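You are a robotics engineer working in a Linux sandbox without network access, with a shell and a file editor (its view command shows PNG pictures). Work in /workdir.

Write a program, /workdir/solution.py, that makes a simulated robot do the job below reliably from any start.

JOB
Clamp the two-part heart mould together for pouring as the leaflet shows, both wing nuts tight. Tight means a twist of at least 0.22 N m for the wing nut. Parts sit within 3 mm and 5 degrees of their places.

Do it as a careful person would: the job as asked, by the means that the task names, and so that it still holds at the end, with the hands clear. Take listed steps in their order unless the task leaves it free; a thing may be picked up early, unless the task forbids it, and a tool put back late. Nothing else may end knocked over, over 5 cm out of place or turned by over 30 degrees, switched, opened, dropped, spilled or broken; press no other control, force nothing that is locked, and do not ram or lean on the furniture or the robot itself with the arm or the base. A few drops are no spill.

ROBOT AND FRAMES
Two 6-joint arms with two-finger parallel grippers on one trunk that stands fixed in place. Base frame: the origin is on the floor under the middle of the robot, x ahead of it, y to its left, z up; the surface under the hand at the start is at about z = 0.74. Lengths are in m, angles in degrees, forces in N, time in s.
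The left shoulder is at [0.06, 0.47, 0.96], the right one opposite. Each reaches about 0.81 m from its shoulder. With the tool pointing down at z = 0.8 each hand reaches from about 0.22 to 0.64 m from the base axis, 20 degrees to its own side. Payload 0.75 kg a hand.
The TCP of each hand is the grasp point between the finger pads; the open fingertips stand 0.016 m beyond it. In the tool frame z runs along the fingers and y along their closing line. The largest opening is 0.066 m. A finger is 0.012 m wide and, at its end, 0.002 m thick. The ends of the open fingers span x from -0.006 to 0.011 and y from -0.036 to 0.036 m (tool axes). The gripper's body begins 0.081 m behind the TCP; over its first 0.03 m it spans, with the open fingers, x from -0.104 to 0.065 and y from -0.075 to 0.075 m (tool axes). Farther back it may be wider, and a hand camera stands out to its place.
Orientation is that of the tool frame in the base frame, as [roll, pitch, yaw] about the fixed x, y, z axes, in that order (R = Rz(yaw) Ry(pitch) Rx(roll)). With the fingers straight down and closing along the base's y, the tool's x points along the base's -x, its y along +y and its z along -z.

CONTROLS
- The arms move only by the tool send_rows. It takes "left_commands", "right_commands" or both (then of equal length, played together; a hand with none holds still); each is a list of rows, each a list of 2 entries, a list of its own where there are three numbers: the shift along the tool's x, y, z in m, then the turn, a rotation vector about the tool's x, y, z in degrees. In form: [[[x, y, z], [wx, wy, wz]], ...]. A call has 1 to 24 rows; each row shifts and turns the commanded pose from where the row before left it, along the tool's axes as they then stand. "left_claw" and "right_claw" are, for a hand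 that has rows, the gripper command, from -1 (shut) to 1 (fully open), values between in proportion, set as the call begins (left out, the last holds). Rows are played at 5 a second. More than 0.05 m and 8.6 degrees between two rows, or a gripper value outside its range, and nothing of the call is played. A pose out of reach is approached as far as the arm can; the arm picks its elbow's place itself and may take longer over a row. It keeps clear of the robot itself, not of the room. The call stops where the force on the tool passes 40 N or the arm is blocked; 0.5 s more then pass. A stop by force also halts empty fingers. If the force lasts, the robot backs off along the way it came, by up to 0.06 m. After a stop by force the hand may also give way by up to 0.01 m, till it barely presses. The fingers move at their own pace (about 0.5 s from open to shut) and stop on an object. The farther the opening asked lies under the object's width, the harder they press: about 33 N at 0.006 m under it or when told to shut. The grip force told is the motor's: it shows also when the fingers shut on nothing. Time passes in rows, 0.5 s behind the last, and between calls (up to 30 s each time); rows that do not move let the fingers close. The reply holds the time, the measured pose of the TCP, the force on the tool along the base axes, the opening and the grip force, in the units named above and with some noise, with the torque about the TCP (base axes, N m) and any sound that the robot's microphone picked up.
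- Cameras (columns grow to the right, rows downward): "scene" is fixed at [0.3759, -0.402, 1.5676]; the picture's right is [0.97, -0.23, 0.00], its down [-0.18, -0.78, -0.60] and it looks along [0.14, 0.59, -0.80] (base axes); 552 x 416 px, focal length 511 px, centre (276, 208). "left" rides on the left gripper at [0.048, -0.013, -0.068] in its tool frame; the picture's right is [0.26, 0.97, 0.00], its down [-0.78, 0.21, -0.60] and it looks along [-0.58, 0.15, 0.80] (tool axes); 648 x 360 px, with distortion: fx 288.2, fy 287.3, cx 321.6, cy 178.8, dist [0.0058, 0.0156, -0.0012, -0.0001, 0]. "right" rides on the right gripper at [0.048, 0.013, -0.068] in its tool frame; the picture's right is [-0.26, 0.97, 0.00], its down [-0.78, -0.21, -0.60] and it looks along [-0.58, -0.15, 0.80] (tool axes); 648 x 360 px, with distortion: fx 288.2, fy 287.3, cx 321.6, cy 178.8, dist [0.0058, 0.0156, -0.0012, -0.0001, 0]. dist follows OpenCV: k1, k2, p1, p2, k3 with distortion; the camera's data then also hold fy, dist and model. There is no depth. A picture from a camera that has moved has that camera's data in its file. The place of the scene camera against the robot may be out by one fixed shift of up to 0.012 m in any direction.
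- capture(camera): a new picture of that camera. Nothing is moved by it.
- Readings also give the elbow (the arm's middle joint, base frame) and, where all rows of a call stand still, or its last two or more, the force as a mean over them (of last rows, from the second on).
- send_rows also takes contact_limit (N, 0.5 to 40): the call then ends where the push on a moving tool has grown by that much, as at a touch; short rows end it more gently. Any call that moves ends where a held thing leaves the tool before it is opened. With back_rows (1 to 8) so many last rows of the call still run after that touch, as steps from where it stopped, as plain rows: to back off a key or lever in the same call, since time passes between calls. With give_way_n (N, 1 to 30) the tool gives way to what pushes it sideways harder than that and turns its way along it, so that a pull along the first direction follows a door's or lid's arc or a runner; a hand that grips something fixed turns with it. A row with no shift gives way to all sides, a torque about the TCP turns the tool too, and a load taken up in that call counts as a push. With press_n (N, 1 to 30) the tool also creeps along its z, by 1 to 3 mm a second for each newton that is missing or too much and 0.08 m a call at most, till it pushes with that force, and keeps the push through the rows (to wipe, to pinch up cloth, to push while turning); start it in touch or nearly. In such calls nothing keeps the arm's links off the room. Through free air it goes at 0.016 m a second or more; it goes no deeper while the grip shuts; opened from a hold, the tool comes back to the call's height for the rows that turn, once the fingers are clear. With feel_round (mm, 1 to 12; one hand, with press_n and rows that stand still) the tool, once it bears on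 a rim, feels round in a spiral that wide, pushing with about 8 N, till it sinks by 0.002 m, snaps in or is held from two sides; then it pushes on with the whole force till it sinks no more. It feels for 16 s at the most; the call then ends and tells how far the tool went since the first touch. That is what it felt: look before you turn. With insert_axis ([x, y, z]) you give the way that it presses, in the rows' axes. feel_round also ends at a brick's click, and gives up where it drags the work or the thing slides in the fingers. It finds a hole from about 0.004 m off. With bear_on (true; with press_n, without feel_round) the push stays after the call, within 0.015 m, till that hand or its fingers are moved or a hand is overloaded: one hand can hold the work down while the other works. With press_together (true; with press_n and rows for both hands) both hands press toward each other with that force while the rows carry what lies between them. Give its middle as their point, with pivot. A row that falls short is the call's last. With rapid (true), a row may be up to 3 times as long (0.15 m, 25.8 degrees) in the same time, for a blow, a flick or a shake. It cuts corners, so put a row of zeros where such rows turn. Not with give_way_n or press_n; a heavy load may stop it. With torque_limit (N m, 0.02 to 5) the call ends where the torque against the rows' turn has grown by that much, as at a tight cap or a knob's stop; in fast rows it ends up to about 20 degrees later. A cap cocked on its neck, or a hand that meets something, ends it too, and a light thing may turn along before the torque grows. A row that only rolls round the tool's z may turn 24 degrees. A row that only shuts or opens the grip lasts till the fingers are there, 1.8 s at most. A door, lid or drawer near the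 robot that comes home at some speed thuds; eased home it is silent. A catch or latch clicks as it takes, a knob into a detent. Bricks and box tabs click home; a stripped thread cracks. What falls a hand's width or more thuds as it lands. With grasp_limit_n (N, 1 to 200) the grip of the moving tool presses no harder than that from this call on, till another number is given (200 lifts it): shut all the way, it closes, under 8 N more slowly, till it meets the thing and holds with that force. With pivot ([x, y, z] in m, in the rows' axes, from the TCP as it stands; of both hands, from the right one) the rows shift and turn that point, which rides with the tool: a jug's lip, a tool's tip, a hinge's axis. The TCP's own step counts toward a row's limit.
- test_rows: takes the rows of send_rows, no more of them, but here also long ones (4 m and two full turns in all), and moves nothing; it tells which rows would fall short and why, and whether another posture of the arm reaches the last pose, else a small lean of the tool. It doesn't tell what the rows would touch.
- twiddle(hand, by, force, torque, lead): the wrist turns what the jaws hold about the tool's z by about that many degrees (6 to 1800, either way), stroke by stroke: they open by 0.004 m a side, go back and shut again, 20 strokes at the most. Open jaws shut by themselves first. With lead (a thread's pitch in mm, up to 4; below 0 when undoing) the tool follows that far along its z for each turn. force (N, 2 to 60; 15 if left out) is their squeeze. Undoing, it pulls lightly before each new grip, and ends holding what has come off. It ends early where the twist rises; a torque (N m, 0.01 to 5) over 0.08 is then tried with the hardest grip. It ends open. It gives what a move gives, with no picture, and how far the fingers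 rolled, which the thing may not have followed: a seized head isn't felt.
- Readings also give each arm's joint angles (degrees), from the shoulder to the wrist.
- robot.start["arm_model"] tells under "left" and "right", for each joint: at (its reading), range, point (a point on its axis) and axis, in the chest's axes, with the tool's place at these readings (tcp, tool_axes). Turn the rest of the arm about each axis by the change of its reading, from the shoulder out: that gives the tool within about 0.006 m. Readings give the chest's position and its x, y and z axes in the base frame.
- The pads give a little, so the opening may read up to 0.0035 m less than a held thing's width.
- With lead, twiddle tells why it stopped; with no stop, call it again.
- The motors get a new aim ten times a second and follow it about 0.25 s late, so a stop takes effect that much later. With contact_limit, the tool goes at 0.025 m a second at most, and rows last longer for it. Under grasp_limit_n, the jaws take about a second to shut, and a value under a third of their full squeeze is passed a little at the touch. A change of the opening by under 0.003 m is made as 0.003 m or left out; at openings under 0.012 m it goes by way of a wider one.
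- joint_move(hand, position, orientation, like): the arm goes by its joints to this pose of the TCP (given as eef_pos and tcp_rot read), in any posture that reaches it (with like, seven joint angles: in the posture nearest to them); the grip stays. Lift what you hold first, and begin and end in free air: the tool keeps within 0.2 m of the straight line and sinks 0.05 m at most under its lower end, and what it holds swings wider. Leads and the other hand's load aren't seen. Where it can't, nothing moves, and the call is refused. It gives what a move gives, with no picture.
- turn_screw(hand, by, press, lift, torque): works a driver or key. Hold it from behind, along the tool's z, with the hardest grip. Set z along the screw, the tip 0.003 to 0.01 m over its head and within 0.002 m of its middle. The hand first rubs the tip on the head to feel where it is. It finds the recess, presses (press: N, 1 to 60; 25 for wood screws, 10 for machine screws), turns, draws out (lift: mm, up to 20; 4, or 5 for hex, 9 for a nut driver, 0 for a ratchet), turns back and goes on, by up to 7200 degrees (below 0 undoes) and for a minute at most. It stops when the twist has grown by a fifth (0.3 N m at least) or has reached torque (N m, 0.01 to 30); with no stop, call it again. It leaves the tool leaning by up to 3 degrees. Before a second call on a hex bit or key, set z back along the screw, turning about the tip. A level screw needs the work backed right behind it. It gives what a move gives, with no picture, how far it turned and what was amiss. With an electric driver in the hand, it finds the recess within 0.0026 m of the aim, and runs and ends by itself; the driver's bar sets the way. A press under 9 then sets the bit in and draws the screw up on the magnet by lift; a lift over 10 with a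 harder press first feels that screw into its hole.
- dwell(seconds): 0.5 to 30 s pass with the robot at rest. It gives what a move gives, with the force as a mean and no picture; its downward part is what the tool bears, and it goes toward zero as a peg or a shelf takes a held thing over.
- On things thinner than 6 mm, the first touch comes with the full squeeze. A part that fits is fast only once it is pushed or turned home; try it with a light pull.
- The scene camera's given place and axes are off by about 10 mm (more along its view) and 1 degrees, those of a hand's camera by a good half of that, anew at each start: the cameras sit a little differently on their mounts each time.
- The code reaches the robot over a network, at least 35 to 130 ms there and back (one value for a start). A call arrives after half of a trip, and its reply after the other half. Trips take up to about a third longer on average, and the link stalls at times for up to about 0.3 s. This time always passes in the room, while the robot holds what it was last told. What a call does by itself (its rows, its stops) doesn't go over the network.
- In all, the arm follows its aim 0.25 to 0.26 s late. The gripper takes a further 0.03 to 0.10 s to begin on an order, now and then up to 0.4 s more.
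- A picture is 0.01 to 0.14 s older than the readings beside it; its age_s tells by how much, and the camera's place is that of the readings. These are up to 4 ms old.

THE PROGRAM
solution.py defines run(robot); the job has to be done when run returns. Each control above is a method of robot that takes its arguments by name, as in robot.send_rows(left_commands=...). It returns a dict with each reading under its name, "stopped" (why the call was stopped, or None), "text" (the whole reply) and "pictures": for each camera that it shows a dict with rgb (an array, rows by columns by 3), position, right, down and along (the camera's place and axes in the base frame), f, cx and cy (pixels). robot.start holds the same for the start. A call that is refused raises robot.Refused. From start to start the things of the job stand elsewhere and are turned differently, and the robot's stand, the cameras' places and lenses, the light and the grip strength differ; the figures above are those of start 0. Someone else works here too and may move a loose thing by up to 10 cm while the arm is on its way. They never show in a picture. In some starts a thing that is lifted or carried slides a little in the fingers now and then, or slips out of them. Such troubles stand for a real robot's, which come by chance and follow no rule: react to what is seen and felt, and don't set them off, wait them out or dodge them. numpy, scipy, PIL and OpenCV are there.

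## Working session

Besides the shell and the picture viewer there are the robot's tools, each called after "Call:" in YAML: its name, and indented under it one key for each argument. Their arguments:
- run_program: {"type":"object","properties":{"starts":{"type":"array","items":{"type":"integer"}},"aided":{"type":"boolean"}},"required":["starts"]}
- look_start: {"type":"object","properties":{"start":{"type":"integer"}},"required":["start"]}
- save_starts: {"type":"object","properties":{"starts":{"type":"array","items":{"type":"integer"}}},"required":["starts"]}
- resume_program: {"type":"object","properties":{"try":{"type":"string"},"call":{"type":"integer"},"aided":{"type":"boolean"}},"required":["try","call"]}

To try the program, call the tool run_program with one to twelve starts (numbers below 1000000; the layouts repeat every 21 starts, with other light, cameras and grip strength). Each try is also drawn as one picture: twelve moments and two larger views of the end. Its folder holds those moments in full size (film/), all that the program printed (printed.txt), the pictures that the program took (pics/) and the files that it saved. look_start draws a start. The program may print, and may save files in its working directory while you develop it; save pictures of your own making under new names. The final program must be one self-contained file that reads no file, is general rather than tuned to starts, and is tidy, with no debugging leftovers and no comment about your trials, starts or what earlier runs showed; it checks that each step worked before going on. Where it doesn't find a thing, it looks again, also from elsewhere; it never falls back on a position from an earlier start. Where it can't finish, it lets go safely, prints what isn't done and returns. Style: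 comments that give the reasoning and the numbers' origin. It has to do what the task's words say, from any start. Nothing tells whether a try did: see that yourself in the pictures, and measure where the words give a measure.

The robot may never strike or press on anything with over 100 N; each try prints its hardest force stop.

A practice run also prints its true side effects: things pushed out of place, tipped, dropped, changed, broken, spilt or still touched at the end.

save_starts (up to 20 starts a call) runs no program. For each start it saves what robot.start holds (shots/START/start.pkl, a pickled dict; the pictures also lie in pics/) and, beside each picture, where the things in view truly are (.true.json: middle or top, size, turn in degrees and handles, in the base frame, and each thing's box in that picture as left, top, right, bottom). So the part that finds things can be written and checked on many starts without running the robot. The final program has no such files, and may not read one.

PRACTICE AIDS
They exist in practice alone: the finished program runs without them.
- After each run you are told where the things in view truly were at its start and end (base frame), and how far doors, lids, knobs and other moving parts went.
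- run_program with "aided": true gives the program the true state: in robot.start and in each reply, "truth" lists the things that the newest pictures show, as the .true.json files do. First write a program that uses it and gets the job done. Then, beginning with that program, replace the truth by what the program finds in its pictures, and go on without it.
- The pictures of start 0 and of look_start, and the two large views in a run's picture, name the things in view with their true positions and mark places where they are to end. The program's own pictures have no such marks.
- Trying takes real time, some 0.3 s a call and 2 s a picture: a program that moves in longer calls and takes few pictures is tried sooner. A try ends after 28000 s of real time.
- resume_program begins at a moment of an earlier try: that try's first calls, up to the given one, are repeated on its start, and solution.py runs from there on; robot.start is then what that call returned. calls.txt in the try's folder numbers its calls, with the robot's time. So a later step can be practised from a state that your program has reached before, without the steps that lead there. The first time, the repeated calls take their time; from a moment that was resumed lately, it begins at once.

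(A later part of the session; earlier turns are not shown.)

```bash
cd /workdir/dev; cat src/e_plan.py src/f_arm.py
```

```text
# ---------------------------------------------------------------- room for the hand

WIDEST = 0.066


def finger_points(opening):
    """Points all over both fingers, in the tool's frame."""
    points = []
    for z in (16.5, 11, 5, -2, -10, -19, -29, -40, -52, -65):
        back, front = np.interp(z, [-60, -39.5, 16.5], [-28, -22, -1.8]), np.interp(z, [-50, -24.5, 16.5], [22, 16.3, 8.2])
        outer = np.interp(z, [-70, -24.5, 16.5], [42, 19.7, 2])
        points.append(grid(np.linspace(back, front, 3), np.linspace(0, outer, 2 if z > -15 else 3), [z]))
    return np.vstack([finger(np.vstack(points), side, opening) for side in (-1, 1)]) * MM


# The gripper's rail, the box on one side of it, the camera on the other, and the wrist.
BODY = np.vstack([grid([-28, 0, 28], np.linspace(-75, 75, 8), [-78]),
                  grid([-104, -84, -64, -44], [-24, 0, 24], [-81]), grid([-104], [-24, 0, 24], [-105, -130]),
                  grid([40, 64], [-28, -10, 10, 28], [-56]), grid([66], [-28, 0, 28], [-80, -105]),
                  grid([-45, 0, 45], [-45, 0, 45], [-140, -200])]) * MM


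class Relief:
    """Height map of all that stands on the table, but for one thing and what the hands hold."""

    def __init__(self, world, without=None):
        heights = world.clutter.copy()
        for name in world.things():
            if name != without and world.parent[name] not in HANDS:
                for V, _ in shape_of(name).pieces:
                    points, mask = apply(world.where(name), V), np.zeros(MAP_SIZE, np.float32)
                    cells = np.round((points[:, :2] - MAP_CORNER) / CELL).astype(np.int32)[:, ::-1]
                    cv2.fillConvexPoly(mask, cv2.convexHull(cells), points[:, 2].max() - TABLE)
                    heights = np.maximum(heights, mask)
        # Widened, so that nothing slips between the points that stand for the hand.
        self.near, self.wide = (TABLE + cv2.dilate(heights, cv2.getStructuringElement(cv2.MORPH_ELLIPSE, (k, k))) for k in (5, 15))

    @staticmethod
    def above(heights, poses, points):
        """How far the lowest of the points stays over the map, for each pose."""
        points = apply(poses, points)
        i, j = (np.clip(((points[..., k] - MAP_CORNER[k]) / CELL + 0.5).astype(int), 0, MAP_SIZE[k] - 1) for k in (0, 1))
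        return (points[..., 2] - heights[i, j]).min(-1)

    def gap(self, tools, opening):
        """Room under a hand at work: the fingers may come close, the body keeps 8 mm more."""
        return np.minimum(self.above(self.near, tools, finger_points(opening)), self.above(self.wide, tools, BODY) - 0.008)

    def gap_in_passing(self, tools, opening, load):
        return self.above(self.wide, tools, np.vstack([finger_points(opening), BODY, load]))


def bulk(kind):
    """Points on the box round a part, no more than 15 mm apart."""
    low, high = SHAPES[kind].corners.min(0), SHAPES[kind].corners.max(0)
    return grid(*[np.linspace(a, b, int((b - a) / 0.015) + 2) for a, b in zip(low, high)])


def strain(world, hand, tools):
    """Cost of the arm's posture; infinite where it is out of reach or near a joint's end.

    Close to full stretch the tool's height wanders by millimetres, and with the wrist nearly
    straight its first and last joints swing wildly.
    """
    q, reach = world.joints_for(hand, tools)
    _, shoulder, elbow, roll, bend, spin = np.moveaxis(deg(q), -1, 0)
    possible = ((reach < 0.597) & (shoulder < 66) & (elbow < 155) & (np.abs(roll) < 105)
                & (bend > 14) & (bend < 121) & (np.abs(spin) < 167))
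    excess = [(reach - 0.54) / 0.025, np.abs(roll) / 70, (35 - bend) / 15, (bend - 105) / 15, (np.abs(spin) - 150) / 15]
    shunned = sum(8 * np.exp(-(np.abs(q - other).max(-1) / rad(15)) ** 2) for h, other in world.shunned if h == hand)
    return np.where(possible, sum(np.maximum(x, 0) ** 2 for x in excess) + shunned, np.inf)


def lean(tools):
    return deg(np.arccos(np.clip(-tools[..., 2, 2], -1, 1)))


def effort(world, relief, hand, tools, opening):
    """Cost of working at these tool poses, with the ways in and out: straight up, and back along the fingers."""
    cost = strain(world, hand, tools) + (lean(tools) / 28) ** 2
    for away in (lambda T: raised(T, 0.04), lambda T: T @ shift(z=-0.05)):
        ok = np.isfinite(cost)
        cost[ok] += 0.2 * strain(world, hand, away(tools[ok]))
    for back in (0, 0.015, 0.03):
        for part in np.array_split(np.flatnonzero(np.isfinite(cost)), len(cost) // 5000 + 1):
            cost[part] += np.where(relief.gap(tools[part] @ shift(z=-back), opening) < -0.2 * MM, np.inf, 0)
    return cost


# ---------------------------------------------------------------- grasps

def grasp(point, angle, depth, flip):
    """Tool pose in a part's frame, closing along its y, with `point` `depth` mm behind the fingertips.

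    The tool leans `angle` degrees from the part's z, and `flip` chooses the camera's side.
    """
    return shift(*np.array(point) * MM) @ turn(1, np.pi + rad(angle)) @ turn(2, np.pi * flip) @ shift(-PADS[0], 0, (depth - 16.5) * MM)


def flat_grasps(lowest, offsets=(0,)):
    """Across a slab's width, the lower corner of the fingertips `lowest` mm over its underside."""
    return [(grasp((x, 0, lowest + 5 * abs(np.sin(rad(a)))), a, 0, 0), abs(x) / 25)
            for x in offsets for a in range(-50, 51, 5)]


def askew(point, swivel, cant, angle):
    """A grasp that is turned by `swivel` about the vertical and tipped by `cant` toward one finger.

    The lower corner of the higher fingertip is level with `point`.
    """
    drop = 5 * abs(np.sin(rad(angle))) - 30 * abs(np.sin(rad(cant)))
    return shift(*np.array(point) * MM) @ shift(z=drop * MM) @ turn(2, rad(swivel)) @ turn(0, rad(cant)) @ grasp((0, 0, 0), angle, 0, 0)


def rough_flat_grasps(offsets, heights, swivels):
    return [(askew((x, 0, z), swivel, cant, angle), (swivel / 14) ** 2 + (cant / 8) ** 2 + (x / offsets[-1]) ** 2 + (z - heights[0]) / 8)
            for x, z, swivel, cant, angle in grid(np.r_[offsets, -np.array(offsets[1:])], heights, np.r_[swivels, -np.array(swivels[1:])],
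                                                  [0, -6, 6, -12, 12], [0, -15, 15, -30, 30, -36, 36, -40, 40, -44, 44, -48, 48])]


class Grip:
    """How a kind of part is taken: the opening before, the width read when it is held, and the grasps with their costs.

    Rough grasps are off centre or askew. They reach farther, but only serve to fetch a part nearer.
    """

    def __init__(self, opening, width, symmetries, grasps, rough=()):
        self.opening, self.width, self.symmetries = opening, width, np.array(symmetries)
        self.grasps, self.costs = (np.array(column) for column in zip(*grasps))
        self.rough, self.rough_costs = (np.array(column) for column in zip(*(rough or grasps)))


EITHER_WAY, SPINS = [np.eye(4), HALF_TURN], turn(2, rad(np.arange(0, 360, 10)))
GRIPS = {
    # The fingertips stay over the fence, over the pink half and over the blue half, which is wider than the bar.
    "pink": Grip(WIDEST, (0.051, 0.057), EITHER_WAY, flat_grasps(7), rough_flat_grasps([0, 15, 30], [4, 9, 14], [0, 7, 14, 20])),
    "blue": Grip(WIDEST, (0.051, 0.057), EITHER_WAY, flat_grasps(6), rough_flat_grasps([0, 15, 30], [4, 8.5, 13], [0, 7, 14, 20])),
    "bar": Grip(0.058, (0.040, 0.045), EITHER_WAY, flat_grasps(1.8, (0, -20, 20, -40, 40)),
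                rough_flat_grasps([0, 30, 55, 76], [-1, 1.8, 3.5], [0, 10, 20, 28])),
    # A standing pin is taken near its top. A lying one leaves room only for the very tips.
    "pin": Grip(0.024, (0.003, 0.0065), [*SPINS, *(SPINS @ shift(z=34 * MM) @ turn(0, np.pi))],
                [(grasp((0, 0, 28.5), a, 5.5, f), 0) for a in range(0, 56, 5) for f in (0, 1)]
                + [(grasp((-2.4, 0, 25), a, -5 * np.cos(rad(a)) / np.sin(rad(a)), f), 2) for a in (50, 55, 60, 90) for f in (0, 1)]),
    # A nut is taken by its wing tips, from any side: that lets it be stood up. Rough grasps of a lying
    # nut may span from one tip to the hub's foot. End on is the last resort, as a finger can wedge between the wings.
    "nut": Grip(0.054, (0.0345, 0.040), EITHER_WAY,
                [(turn(2, np.pi / 2) @ grasp((0, 0, 15), a, d, f), c) for a in range(0, 181, 5) for f in (0, 1) for d, c in [(5.5, 0), (4, 1)]],
                [(turn(0, -np.pi / 2) @ askew((-side * x, -z, -6.9), 90 + side * swivel, 0, angle), cost)
                 for side in (-1, 1) for angle in range(-45, 46, 5)
                 for swivel, x, z, cost in [(12, 0, 14, 0.5), (24, 0, 13, 2), (43, 4.3, 10.3, 1), (78, 0, 8, 12), (90, 0, 8, 12)]]
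                + [(turn(2, np.pi / 2) @ grasp((0, 0, 13), a, 2.5, f), 1) for a in range(65, 171, 5) for f in (0, 1)]),
    "funnel": Grip(WIDEST, (0.044, 0.050), SPINS, [(grasp((0, 0, 45), a, 8, f), 0) for a in range(0, 66, 5) for f in (0, 1)])}

# How a part may be set down on the way: (tilt when let go, tilt it comes to rest in, cost of the detour).
# A nut let go up to some 45 degrees off upright falls onto its foot, which spares the hand that much lean.
DETOURS = dict(pink=[(0, 0, 3)], blue=[(0, 0, 3)], bar=[(0, 0, 4)], pin=[(0, 0, 7), (90, 90, 6)],
               nut=[(0, 0, 3), (18, 0, 3.3), (33, 0, 4.5), (90, 90, 4), (117, 117, 6)], funnel=[(0, 0, 6), (65, 65, 8)])


# Where fingertips can drag a slab (mm from its middle): in a heart, in a hole, or on the bar where its rest bears it.
HOOKS = dict(pink=[-PIN_HOLE, PIN_HOLE], blue=[-PIN_HOLE, 0, PIN_HOLE], bar=[-45, 45])


def dragged(pose, lever, pull, gyration):
    """Where a sliding slab ends up when a point at `lever` from its middle is pulled along."""
    for _ in range(8):
        aside = np.array([-lever[1], lever[0]])
        step = np.linalg.solve(np.eye(2) + np.outer(aside, aside) / gyration**2, pull / 8)
        spin = aside @ step / gyration**2
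        pose, lever = nudged(pose, np.r_[step, 0, 0, 0, spin]), turn(2, spin)[:2, :2] @ lever
    return pose


class Route:
    """The cheapest way to get a thing to a goal pose, with either hand and as many new grips as it takes."""

    def __init__(self, world, name, goal):
        self.world, self.name, self.kind, self.grip = world, name, kind_of(name), GRIPS[kind_of(name)]
        self.lead_to(goal)
        self.origin, self.tries = world.where(name), 0
        self.rough, self.opening, grasps = False, self.grip.opening, self.grip.grasps
        taking = self.costs(self.pose())[0] + np.tile(self.grip.costs, 2)
        total = direct = taking + self.at_goal()
        if total.min() > 4.5:  # below that no detour can be cheaper
            total = taking + self.with_detours()
        if total.min() > 14:
            fetching = self.costs(self.pose(), grasps=self.grip.rough, opening=WIDEST)[0] + np.tile(self.grip.rough_costs, 2)
            fetching += 5 + min([onward.min() for *_, onward in self.stops], default=np.inf)
            if fetching.min() < total.min():
                total, grasps, self.rough, self.opening = fetching, self.grip.rough, True, WIDEST
        self.cost, self.hand, self.grasp = total.min(), HANDS[total.argmin() // len(grasps)], grasps[total.argmin() % len(grasps)]
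        self.direct, self.pull = self.cost >= direct.min(), None
        if self.cost > 30 and self.kind in HOOKS:
            self.plan_drag()

    def plan_drag(self):
        """Shut fingertips reach farther than a grasp. Pressed on a slab, they draw it in to where it can be taken."""
        world, T, drags = self.world, self.pose(), []
        top, whole = shape_of(self.name).corners[:, 2].max() / MM, Relief(world)
        for hand, x in itertools.product(HANDS, HOOKS[self.kind]):
            grasps = np.array([shift(x * MM) @ turn(2, rad(yaw)) @ grasp((0, 0, top + 5 * np.sin(rad(a))), a, 0, flip)
                               for yaw, a, flip in grid(np.arange(0, 360, 10), np.arange(0, 51, 5), [0, 1])])
            pressing = effort(world, whole, hand, raised(T @ grasps, MM), 0)
            lever, homeward = T[:2, 0] * x * MM, np.arctan2(*(world.pose[hand + " shoulder"] - T)[1::-1, 3])
            for angle, length in grid(homeward + rad([0, -30, 30]), [0.028, 0.04]) if np.isfinite(pressing.min()) else ():
                pull = length * np.array([np.cos(angle), np.sin(angle), 0])
                costs = pressing + 0.3 * effort(world, self.relief, hand, shift(*pull) @ T @ grasps, 0)
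                end = dragged(T, lever, pull[:2], 0.55 * shape_of(self.name).radius)
                if np.isfinite(costs.min()) and self.relief.above(self.relief.wide, end, bulk(self.kind)) > -MM:
                    taking = self.costs(end, grasps=self.grip.rough, opening=WIDEST)[0] + np.tile(self.grip.rough_costs, 2)
                    # Where one pull doesn't bring it within reach, another will follow.
                    drags.append((costs.min() + min(taking.min(), 25) + 40 * length, hand, grasps[costs.argmin()], pull, end))
        if drags:
            self.cost, self.hand, self.grasp, self.pull, self.end = min(drags, key=lambda drag: drag[0])
            self.direct, self.opening = False, 0

    def pose(self):
        """The pose that grasps refer to. A lying nut that has rolled onto one wing is taken as if it lay level."""
        T = self.world.where(self.name)
        if self.kind == "nut" and abs(T[2, 2]) < 0.8:
            return T @ turn(2, -np.arctan(T[2, 0] / T[2, 1]))
        return T

    def lead_to(self, goal):
        self.goals = goal @ (SPINS[:18] if self.kind == "nut" else np.eye(4)[None])  # a nut fits at any turn
        self.relief, self.stops = Relief(self.world, self.name), []

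    def at_goal(self):
        return self.costs(np.eye(4), self.goals).min(0) + np.tile(self.awkward(self.grip.grasps), 2)

    def awkward(self, grasps):
        """Lean counts twice where the part has to fit. And a pin that leans toward the camera hides its own tip."""
        return (lean(grasps) / 25) ** 2 + 14 * (self.kind == "pin") * (grasps[..., 2, 0] > 0.16)

    def costs(self, pose, spots=np.eye(4)[None], grasps=None, hands=HANDS, opening=None):
        """Cost of each hand and grasp (columns) at the thing in a pose, carried over to each spot (rows)."""
        grasps, opening = self.grip.grasps if grasps is None else grasps, opening or self.grip.opening
        tools = pose @ self.grip.symmetries[:, None] @ grasps
        turns, which = np.nonzero(lean(tools) < 58)
        lowest = apply(spots[0] @ tools[turns, which], np.vstack([finger_points(opening), BODY]))[..., 2].min(-1)
        turns, which = turns[lowest > TABLE - 0.2 * MM], which[lowest > TABLE - 0.2 * MM]
        tools = (spots[:, None] @ tools[turns, which]).reshape(-1, 4, 4)
        out = np.full((len(hands), len(grasps), len(spots)), np.inf)
        for h, hand in enumerate(hands):
            np.minimum.at(out[h], which, effort(self.world, self.relief, hand, tools, opening).reshape(len(spots), -1).T)
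        return out.reshape(-1, len(spots)).T

    def with_detours(self):
        """Cost to the goal from each hand and grasp, by value iteration over the free spots of the table."""
< truncated lines 252-255 >
... step = 0.03 if self.kind == "bar" else 0.045  # there are few places for the long bar
            x, y, yaw = grid(np.arange(0.24, 0.58, step), np.arange(-0.405, 0.41, step), rad(yaws)).T
            spots, put, get = on_table(x, y, yaw), resting(self.kind, dropped), resting(self.kind, rested)
            points = apply(get, bulk(self.kind))
            spots = spots[self.relief.above(self.relief.wide, spots, points * [1.05, 1.15, 0]) > -MM]
            if len(spots):
                taking = self.costs(get, spots)
                tables.append((spots, put, get, taking if dropped == rested else self.costs(put, spots), taking, cost))
        ahead = direct = self.at_goal()
        for _ in range(4):
            self.stops = [(spots, put, get, cost + (taking + np.tile(self.grip.costs, 2) + ahead).min(1))
                          for spots, put, get, _, taking, cost in tables]
            ahead = np.min([direct] + [(table[3] + stop[3][:, None]).min(0) for table, stop in zip(tables, self.stops)], 0)
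        return ahead

    def best_turn(self, poses, grasp):
        """Of all poses that look like these, the one that suits the hand best with this grasp, and its cost."""
        poses = (poses[..., None, :, :] @ self.grip.symmetries).reshape(-1, 4, 4)
        costs = effort(self.world, self.relief, self.hand, poses @ grasp, self.opening)
        return poses[costs.argmin()], costs.min()

    def destination(self, aside):
        """Where to take the thing as it now sits in the hand: (pose, pose it will come to rest in, or None at the goal)."""
        held, here = inv(self.world.pose[self.name]), self.world.where(self.name)[:2, 3]
        pose, cost = self.best_turn(raised(self.goals, 0.002), held)  # a grip that is this much too deep does no harm
        cost += np.inf if self.rough or aside else self.awkward(held)
        if not self.stops and cost > 12:
            self.with_detours()
        options = [(cost, raised(pose, -0.002), None)]
        for spots, put, get, onward in self.stops:
            # Where the fingertips stand out under the part, it is let go that much over the table.
            over = MM - min(0, apply(put @ self.grip.symmetries @ held, finger_points(self.opening))[..., 2].min(1).max())
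            if over < 0.014:
                costs = self.costs(raised(put, over), spots, held[None], [self.hand], self.opening)[:, 0] + onward + (over / 0.004) ** 2
                k = (costs + np.linalg.norm(spots[:, :2, 3] - here, axis=1)).argmin()
                pose = self.best_turn(raised(spots[k] @ put, over), held)[0]
                options.append((costs[k], raised(pose, -MM), spots[k] @ get @ inv(raised(spots[k] @ put, over)) @ pose))
        cost, pose, rest = min(options, key=lambda option: option[0])
        return (pose, rest) if np.isfinite(cost) else (self.origin, self.origin)


# ---------------------------------------------------------------- moving an arm

class Trouble(Exception):
    """A step did not work out. The job looks again and tries it anew."""


class Refusal(Trouble):
    """The robot would not make a move."""


DOWN = np.array([0, 0, -1.0])


def tool_reading(reply, hand):
    return frame(reply[hand + "_eef_pos"], Rotation.from_euler("xyz", reply[hand + "_tcp_rot"], degrees=True).as_matrix())


def camera_reading(data):
    return frame(data["position"], Rotation.from_matrix(np.c_[data["right"], data["down"], data["along"]]).as_matrix())


def shoulder_of(start, hand):
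    return shift(*np.round(np.add(start["arm_model"][hand]["point"][1], start["chest position"]), 3))


def mount_of(start, hand):
    return inv(tool_reading(start, hand)) @ camera_reading(start["pictures"][hand])


def across(way, length):
    """Weights for the errors that count on a line of approach. A turn about it counts at a lever of `length`."""
    weights = np.zeros((6, 6))
    weights[:3, :3], weights[3:, 3:] = np.eye(3) - np.outer(way, way), length * np.outer(way, way) + 0.005 * np.eye(3)
    return weights


class Arm:
    """Drives one arm by its joints, with the sag and the friction of each joint allowed for."""

    def __init__(self, robot, world, hand):
        self.robot, self.world, self.hand = robot, world, hand
        self.shoulder, self.mount = shoulder_of(robot.start, hand), mount_of(robot.start, hand)
        self.mirror = np.array([-1, 1, 1, -1, 1, -1] if hand == "left" else [1] * 6)  # how the readings count each joint
        self.read(robot.start)
        self.command = self.q

    @property
    def q(self):
        return self.world.q[self.hand]

    @property
    def tool(self):
        return self.world.where(self.hand)

    @property
    def width(self):
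        return self.world.opening[self.hand]

    def band(self, q):
        return friction_band(q, 0.2 * (self.world.held(self.hand) in SOFT))

    def locate(self, tool):
        """The pose readings are finer than those of the joints, so the joint angles are taken from them."""
        q = inverse(inv(self.shoulder) @ tool)[0]
        if self.reply[self.hand + "_joint angles"][5] < 0:
            q = q * [1, 1, 1, 1, -1, 1] - np.pi * np.sign(q) * [0, 0, 0, 1, 0, 1]
        self.world.moved(self.hand, q)

    def read(self, reply):
        self.reply = reply
        self.locate(tool_reading(reply, self.hand))
        self.world.opening[self.hand] = reply[self.hand + "_grip_width"]

    def call(self, control, **arguments):
        """Gives whether the call ran to its end."""
        try:
            self.read(getattr(self.robot, control)(**arguments))
        except self.robot.Refused as refusal:
            note("REFUSED", refusal, deg(self.q), arguments)  #D
            raise Refusal(f"{control} was refused: {refusal}") from refusal
        stopped, held = self.reply["stopped"], self.world.held(self.hand)
        if stopped:
            note("STOP", stopped)  #D
            self.command = self.q
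        if held and self.width < 0.002:
            self.world.forget(held)
            raise Trouble(f"{held} slipped out")
        if stopped and (held or "passed its limit" in stopped):
            raise Trouble(stopped)
        return not stopped

    def aim(self, command, parts=2):
        """A long move that the robot refuses may still be possible in parts."""
        T, like = self.shoulder @ forward(command), np.insert(deg(command) * self.mirror, 2, 0)
        before, self.command = self.command, command
        try:
            return self.call("joint_move", hand=self.hand, position=T[:3, 3].tolist(), like=like.tolist(),
                             orientation=Rotation.from_matrix(T[:3, :3]).as_euler("xyz", degrees=True).tolist())
        except Refusal:
            self.command = before
            if parts == 0:
                self.world.shunned += [(self.hand, command)] * 3
                raise
            self.aim((before + command) / 2, parts - 1)
            return self.aim(command, parts - 1)

    def roll(self, angle, opening, pace=23, **limits):
        """Set the fingers, then turn the last joint alone by so many degrees, `pace` of them in a row."""
        count = min(int(np.ceil(abs(angle) / pace)), 21)
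        rows = [[[0, 0, 0], [0, 0, 0]]] * 3 + [[[0, 0, 0], [0, 0, angle / max(count, 1)]]] * count
        self.command = self.command + rad([0, 0, 0, 0, 0, angle])
        claw = float(np.clip(2 * opening / WIDEST - 1, -1, 1))
        return self.call("send_rows", **{self.hand + "_commands": rows, self.hand + "_claw": claw}, **limits)

    def grip(self, opening):
        if abs(self.width - opening) > 0.002:
            self.roll(0, opening)

    def look(self, survey=False):
        """Gives the names of the things that a new picture shows."""
        self.call("dwell", seconds=0.5)  # the soft joints settle only after a move has returned
        data = self.robot.capture(camera=self.hand)["pictures"][self.hand]
        self.locate(camera_reading(data) @ inv(self.mount))
        return self.world.see(self.hand, data, survey)

    def goto(self, q):
        """A joint that is to move is sent to the edge of its friction band, the others keep their strain."""
        middle, half = self.band(q)
        way, strained = q - self.q, np.clip(self.command - self.q - middle, -half, half)
        return self.aim(q + middle + np.where(np.abs(way) > rad(0.04), np.sign(way) * half, strained))

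    def joints(self, tool):
        """Joint angles for a pose in free air, drawn toward the shoulder and kept within the joints' ranges."""
        toward = np.r_[self.shoulder[:2, 3] - tool[:2, 3], 0]
        q, reach = self.world.joints_for(self.hand, shift(*np.outer(toward / np.linalg.norm(toward), np.arange(0, 0.2, 0.002))) @ tool)
        q = q[np.argmax((reach < 0.599) & (q[:, 1] < rad(68.5)))]
        return np.clip(q, rad([-170, -100, 5, -170, 3, -171]), rad([170, 68.5, 172, 170, 123, 171]))

    def travel(self, goal):
        """Go to a pose by the lowest way that clears everything, since a slip from low down does no harm."""
        relief, name = Relief(self.world), self.world.held(self.hand)
        load = apply(self.world.pose[name], bulk(kind_of(name))) if name else np.zeros((0, 3))
        ways, start, end = [], self.q, self.joints(goal)
        for up, down in sorted(itertools.product([0, 0.03, 0.06, 0.1, 0.15, 0.22], repeat=2), key=sum):
            way = [start] + [self.joints(raised(T, dz)) for T, dz in ((self.tool, up), (goal, down)) if dz] + [end]
            legs = [relief.gap_in_passing(self.world.tool_at(self.hand, np.linspace(a, b, 25)), self.width, load)
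                    for a, b in zip(way, way[1:])]
            gap = legs[1 if up else 0].min()
            if not up and not down and np.abs(end - start).max() < rad(12):  # a short step needs no more room than its ends have
                gap += max(0, 0.015 - min(legs[0][0], legs[0][-1]))
            ways.append((min(gap, 0.012), way))
            if gap >= 0.012:
                break
        gap, way = max(ways, key=lambda w: w[0])
        note("travel", len(way) - 1, round(gap, 3))  #D
        for q in way[1:]:
            self.goto(q)

    def withdraw(self, way, distances):
        """Move along a straight line. A short first step takes up the joints' slack, which would bend the line."""
        start = self.tool
        for distance in distances:
            self.goto(self.joints(shift(*way * distance) @ start))

    def miss(self, goal, point, q=None):
        """Shift of a point of the tool from where the goal has it, and the tool's turn from the goal's."""
        return difference(self.world.tool_at(self.hand, self.q if q is None else q) @ shift(*point), goal @ shift(*point))

    def solve(self, goal, point, joints, weights):
        """The joint angles that come nearest to the goal when only some joints move."""
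        q = self.q.copy()
        for _ in range(3):
            error = weights @ self.miss(goal, point, q)
            J = np.array([weights @ self.miss(goal, point, q + 1e-5 * np.eye(6)[j]) - error for j in joints]).T / 1e-5
            q[joints] -= np.linalg.lstsq(J, error, rcond=None)[0]
        return q

    def steer(self, goal, point):
        """The waist sticks and slips by a millimetre, so the wrist makes up for its small errors."""
        q = self.joints(goal)
        if abs(q[0] - self.q[0]) < rad(0.22) and np.abs(q - self.q).max() < rad(5):
            q = np.clip(self.solve(goal, point, [1, 2, 3, 4, 5], np.diag([1, 1, 1, 0.02, 0.02, 0.02])), q - rad(3), q + rad(3))
        self.goto(q)

    def align(self, goal, point, way, tolerance, length=0.0):
        """Bring a point of the tool onto its line of approach. The wrist's joints have the finest steps."""
        weights = across(way, length)
        trace = []  #D
        for _ in range(6):
            miss = self.miss(goal, point)
            error = np.linalg.norm(weights @ miss)
            trace.append(round(error / MM, 1))  #D
            if error < tolerance:
                break
            if error > 0.003 or np.linalg.norm(miss[3:]) > rad(2):
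                self.steer(shift(*way * (miss[:3] @ way)) @ goal, point)
            else:
                self.aim(self.command + self.solve(goal, point, [3, 4, 5], weights) - self.q)
        note("  align", trace)  #D

    def advance(self, goal, point, way, step, within=0.001, nudges=1):
        """Close in on a pose along a line, in measured steps. Gives the distance left where something stops the tool.

        Sent far beyond an obstacle, the soft wrist would give way sideways. So a stalled arm is only
        nudged down, by about 2 N.
        """
        stalls, left = 0, -self.miss(goal, point)[:3] @ way
        trace = []  #D
        while left > within and stalls <= nudges:
            if stalls:
                self.aim(self.command + rad([0, 0.22, 0.12, 0, 0, 0]))
            else:
                self.steer(shift(*way * min(step - left, 0)) @ goal, point)
            before, left = left, -self.miss(goal, point)[:3] @ way
            stalls = stalls + 1 if before - left < 0.0006 else 0
            trace.append(tuple((self.miss(goal, point)[:3] / MM).round(1).tolist()))  #D
        note("  advance", trace)  #D
        return left

    def settle(self, goal, point, length, within, least, most):
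        """Lower a part until it bears. Where that is on a rim, the wrist drags it to and fro until it drops in."""
        def sink(aside):
            return self.advance(shift(*aside, -0.0035) @ goal, point, DOWN, 0.003, nudges=0) - 0.0035

        left, drag, k = sink([0, 0]), 0.001, 0
        while k < least or left > within and k < most:
            k += 1
            # Steps by the golden angle cross the middle each time, and cover a disc of 2 mm radius evenly.
            aside, start = 0.00055 * np.sqrt(k) * np.array([np.cos(2.4 * k), np.sin(2.4 * k)]), self.miss(goal, point)[:2]
            way, spin = aside - start, 0.001 * np.sin(1.5 * k) / length if length else 0
            pulled = np.r_[aside + drag * way / np.linalg.norm(way), 0, 0, 0, spin]
            q = self.solve(nudged(goal @ shift(*point), pulled) @ shift(*-point), point, [3, 4, 5], across(DOWN, length))
            middle, half = self.band(q)
            self.aim(np.r_[self.command[:3] + rad([0, 0.015, 0]), (q + middle + np.sign(q - self.q) * half)[3:]])
            miss, before = self.miss(goal, point), left
            # The wrist yields about 1 mm to a newton, so it has to aim beyond the spot by as much as the rim drags.
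            left, drag = miss[2], np.clip(drag + 0.6 * (aside - miss[:2]) @ way / np.linalg.norm(way), 0, 0.0035)
            note("  feel", aside / MM, miss[:3] / MM, round(drag / MM, 1))  #D
            if before - left > 0.001:
                left = sink(miss[:2])
        if k:  # take the wrist's strain off the part
            self.aim(np.r_[self.command[:3], (self.q + self.band(self.q)[0])[3:]])
        return left
```

```bash
cd /workdir/dev; cat src/a_geom.py src/b_models.py
```

```text
import contextlib
import copy
import itertools

import cv2
import numpy as np
from scipy.spatial import ConvexHull
from scipy.spatial.transform import Rotation

rad, deg = np.radians, np.degrees
MM = 0.001
TABLE = 0.74
HANDS = ("left", "right")


def grid(*axes):
    return np.array(list(itertools.product(*axes)), float)


# ---------------------------------------------------------------- frames
# A pose is a 4 x 4 matrix. Most helpers also take stacks of poses.

def turn(axis, angle):
    """Turn about the x, y or z axis (0, 1, 2) by an angle in radians."""
    T = np.tile(np.eye(4), np.shape(angle) + (1, 1))
    i, j = (axis + 1) % 3, (axis + 2) % 3
    T[..., i, i] = T[..., j, j] = np.cos(angle)
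    T[..., j, i] = np.sin(angle)
    T[..., i, j] = -np.sin(angle)
    return T


def shift(x=0.0, y=0.0, z=0.0):
    T = np.tile(np.eye(4), np.broadcast(x, y, z).shape + (1, 1))
    T[..., 0, 3], T[..., 1, 3], T[..., 2, 3] = x, y, z
    return T


def frame(position, R):
    T = shift(*position)
    T[:3, :3] = R
    return T


def inv(T):
    out = np.zeros_like(T)
    out[..., :3, :3] = T[..., :3, :3].swapaxes(-1, -2)
    out[..., :3, 3:] = -out[..., :3, :3] @ T[..., :3, 3:]
    out[..., 3, 3] = 1
    return out


def apply(T, points):
    return points @ T[..., :3, :3].swapaxes(-1, -2) + T[..., None, :3, 3]


def twist(v):
    """Pose from a shift and a rotation vector."""
    return frame(v[:3], cv2.Rodrigues(np.array(v[3:], float))[0])


def untwist(T):
    return np.r_[T[:3, 3], Rotation.from_matrix(T[:3, :3]).as_rotvec()]


def raised(T, dz):
    return shift(z=dz) @ T


def on_table(x, y, yaw):
    return shift(x, y, TABLE) @ turn(2, yaw)


def pointing_down(x, y, z, yaw, pitch=0):
    return shift(x, y, z) @ turn(2, rad(yaw)) @ turn(1, np.pi - rad(pitch))


HALF_TURN = turn(2, np.pi)


# ---------------------------------------------------------------- arm kinematics
# Link lengths as robot.start["arm_model"] gives them: an upper arm of 0.3 m with the elbow 0.06 m
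# to its side, a forearm of 0.3 m, and three wrist axes that meet 0.2 m behind the TCP.

UPPER, KNEE, FORE, HAND = np.hypot(0.3, 0.06), np.arctan2(0.06, 0.3), 0.3, 0.1998


def forward(q):
    """Tool pose in the shoulder's frame."""
    elbow = turn(2, q[..., 0]) @ turn(1, q[..., 1] + KNEE) @ shift(z=UPPER)
    wrist = elbow @ turn(1, q[..., 2] - KNEE) @ shift(z=FORE)
    return wrist @ turn(2, q[..., 3]) @ turn(1, q[..., 4]) @ turn(2, q[..., 5]) @ shift(z=HAND)


def inverse(T):
    """Joint angles (elbow up, wrist bent down) and the wrist's distance from the shoulder."""
    W = T[..., :3, 3] - T[..., :3, 2] * HAND
    d = np.linalg.norm(W, axis=-1)
    q0 = np.arctan2(W[..., 1], W[..., 0])
    slope = np.arctan2(np.hypot(W[..., 0], W[..., 1]), W[..., 2])
    q1 = slope - KNEE - np.arccos(np.clip((UPPER**2 + d * d - FORE**2) / (2 * UPPER * d), -1, 1))
    q2 = slope - q1 + np.arccos(np.clip((FORE**2 + d * d - UPPER**2) / (2 * FORE * d), -1, 1))
    M = turn(1, -q1 - q2) @ turn(2, -q0) @ T
    q3 = np.arctan2(M[..., 1, 2], M[..., 0, 2])
    q5 = np.arctan2(M[..., 2, 1], -M[..., 2, 0])
    return np.stack([q0, q1, q2, q3, np.arccos(np.clip(M[..., 2, 2], -1, 1)), q5], -1), d


def friction_band(q, payload):
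    """Middle and half width of the band of (command - reading) in which each joint stands still.

    The middle is the sag of the soft joints under the links' weight, the width is their friction,
    which grows with that load. Masses and gains are fitted to the joints' readings in free motion.
    """
    waist = turn(2, q[0])
    elbow = (waist @ turn(1, q[1] + KNEE))[:3, 2] * UPPER
    fore = waist @ turn(1, q[1] + q[2])
    wrist = elbow + fore[:3, 2] * FORE
    rolled = fore @ turn(2, q[3])
    along = (rolled @ turn(1, q[4]))[:3, 2]
    masses = [(0.8, elbow * 0.65), (0.32, elbow + (wrist - elbow) * 0.35),
              (0.41, elbow + (wrist - elbow) * 0.8), (0.71, wrist + along * 0.1), (payload, wrist + along * 0.22)]
    axes = [(np.zeros(3), waist[:3, 1], 0), (elbow, waist[:3, 1], 1), (wrist, fore[:3, 2], 3), (wrist, rolled[:3, 1], 3)]
    load = np.zeros(6)
    for j, (point, axis, first) in enumerate(axes, 1):
        load[j] = sum(np.cross(c - point, [0, 0, -9.81 * m]) @ axis for m, c in masses[first:])
    middle = -load * rad([0, 0.145, 0.17, 1.6, 0.8, 0])
    half = rad([0.12, 0.25, 0.2, 0.12, 0.25, 0.12]) + np.abs(load) * rad([0, 0.075, 0.07, 0, 0, 0])
    return middle, half


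# ---------------------------------------------------------------- shapes
# Sizes are in mm, measured from close pictures of the parts. A part's origin is the middle of its
# underside, x runs along its length and z up, as it sits in the finished mould.

# An edge ends the part's colour, leads into the dark, or is any contrast. Polished steel is grey only
# on the faces that mirror the room above, so the edges of a MIRROR piece are those of these faces.
OUTLINE, HOLE, SHEEN, MIRROR = range(4)


def ring(r, z, x=0.0):
    a = np.arange(24) * np.pi / 12
    r *= 1.006  # so that the polygon's sides straddle the circle
    return np.c_[x + r * np.cos(a), r * np.sin(a), np.full(24, z)]


def lathe(profile, x=0.0):
    return np.vstack([ring(r, z, x) for r, z in profile])


def rounded(length, width, r, z):
    corners = [np.c_[sx * (length / 2 - r) + r * np.cos(a), sy * (width / 2 - r) + r * np.sin(a), np.full(4, z)]
               for k, (sx, sy) in enumerate([(1, 1), (-1, 1), (-1, -1), (1, -1)])
               for a in [(k + np.linspace(0, 1, 4)) * np.pi / 2]]
    return np.vstack(corners)


def slab(length, width, r, bottom, top):
    return np.vstack([rounded(length, width, r, bottom), rounded(length, width, r, top)])


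def creases(V):
    """The edges of a convex piece, each run both ways: start, end, and the normals of the faces to its left and right."""
    hull, edges = ConvexHull(V), []
    for corners, neighbours, normal in zip(hull.simplices, hull.neighbors, hull.equations[:, :3]):
        for k, other in enumerate(hull.equations[neighbours, :3]):
            a, b, c = V[np.roll(corners, -k - 1)]
            if normal @ other < 0.9999:
                edges.append([a, b, normal, other] if np.cross(b - a, c - a) @ normal > 0 else [b, a, normal, other])
    return np.swapaxes(edges, 0, 1)


class Shape:
    """Convex pieces, each with the kind of edge its outline makes, and further lines that show."""

    def __init__(self, colour, pieces, lines=(), middle=0.0):
        self.colour = colour
        self.pieces = [(V * MM, kind) for V, kind in pieces]
        self.lines = [(V * MM, kind, np.cos(rad(within))) for V, kind, within in lines]
        self.faces = [np.unique(ConvexHull(V).equations.round(7), axis=0) for V, _ in self.pieces]
        self.creases = {k: creases(V) for k, (V, kind) in enumerate(self.pieces) if kind == MIRROR}
        self.corners = np.vstack([part[0] for part in self.pieces + self.lines])
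        self.middle = np.array([0, 0, middle * MM])
        self.radius = np.linalg.norm(self.corners - self.middle, axis=1).max()

    def squeezed(self, width):
        """The same shape, pressed together along y."""
        other, scale = copy.copy(self), [1, width / np.ptp(self.corners[:, 1]), 1]
        other.pieces, other.lines = ([(V * scale, *rest) for V, *rest in parts] for parts in (self.pieces, self.lines))
        return other


def loop(points):
    return np.vstack([points, points[:1]])


def hole(r, z, x=0.0, within=75):
    """The rim of a hole, which shows from within so many degrees of straight above."""
    return loop(ring(r, z, x))[::-1], HOLE, within


def wing(side):
    edge = [(6.7, 2.6), (11.1, 3.3), (19.2, 11.9), (18.8, 18), (16.9, 20.6), (13.9, 21.2), (10.5, 19.8), (5.9, 9.8)]
    return np.array([(side * x, y, z) for x, z in edge for y in (-1.7, 1.7)])


STUD, STUD_TOP, PIN_HOLE = 78, 69, 31  # studs and pin holes lie this far either side of the middle
FENCE = [grid(s * np.array(xs), ys, [12, 17]) for s in (-1, 1)
         for xs, ys in [([60, 63], [-32, 32]), ([30, 60], [29, 32]), ([30, 60], [-29, -32])]]
SHAPES = {
    # The plate's sides mirror the table, so only its top face is an outline.
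    "base": Shape("grey", [(V, None) for V in [slab(194, 90, 0.3, 0, 12)] + FENCE]
                  + [(lathe([(3.8, 12), (3.8, STUD_TOP - 1), (2.9, STUD_TOP)], s * STUD), SHEEN) for s in (-1, 1)],
                  [(loop(rounded(194, 90, 0.3, 12)), OUTLINE, 90)], middle=12),
    # The pin holes begin on the floor of the hearts, 6 mm under the top.
    "pink": Shape("pink", [(slab(118, 56, 3.5, 0, 20), OUTLINE)], [hole(3.14, 14, s * PIN_HOLE, 45) for s in (-1, 1)], 10),
    "blue": Shape("blue", [(slab(118, 56, 3.4, 0, 18), OUTLINE)],
                  [hole(3.64, 18, s * PIN_HOLE) for s in (-1, 1)] + [hole(6.27, 18)], 9),
    "bar": Shape("brown", [(slab(188, 44, 6.5, 0, 8), OUTLINE)], [hole(4.63, 8, s * STUD) for s in (-1, 1)] + [hole(7.08, 8)], 4),
    "block": Shape("tan", [(slab(150, 50, 4.4, 0, 20), OUTLINE)], middle=10),
    "rest": Shape(None, [(slab(130, 60, 1, 0, 12), None)], middle=6),
    "pin": Shape("brass", [(lathe([(2, 0), (3, 1), (3, 33), (2, 34)]), OUTLINE)], [(loop(ring(2, 34)), SHEEN, 80)], 17),
    "nut": Shape("grey", [(V, MIRROR) for V in (lathe([(8.3, 0), (6.85, 9.25)]), wing(-1), wing(1))], middle=10),
    "funnel": Shape("orange", [(lathe([(6.5, 15), (24, 40), (24, 50)]), OUTLINE), (lathe([(5.5, 0), (5.5, 15)]), OUTLINE)],
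                    [hole(21.8, 50), hole(3.8, 12.5, within=24)], 30),
}


def finger(points, side, opening):
    """Points of one finger, given from its pad outward, in the tool's frame (mm)."""
    return np.array(points, float) * [1, side, 1] + [0, side * opening / 2 / MM, 0]


# Measured from the hand cameras' pictures: the wedge of a finger, and the shelf it stands on.
FINGER_TIP = [(8.2, 0, 16.5), (-1.8, 0, 16.5), (8.2, 2, 16.5), (-1.8, 2, 16.5)]
FINGER_ROOT = [(-22, 5.5, -39.5), (-22, 20, -39.5), (16.3, 19.7, -24.5), (19, 4, -30), (-26, 6, -50), (20, 6, -50), (20, 28, -45)]
FINGER_SHELF = [(19, 6, -33), (19, 150, -33), (-10, 6, -45), (-10, 150, -45), (25, 6, -52), (25, 150, -52)]


def finger_edges(opening):
    """The three straight edges of each finger that stand out in the hand's own picture."""
    front, back, outer = np.array(FINGER_TIP[:3])
    edges = [(front, back), (back, np.array(FINGER_ROOT[0])), (np.array(FINGER_ROOT[2]), outer)]
    ends = [(a + 0.12 * (b - a), a + 0.88 * (b - a)) for a, b in edges]
    return Shape("dark", [], [(finger(e, side, opening)[::side], OUTLINE, 180) for e in ends for side in (-1, 1)])
```

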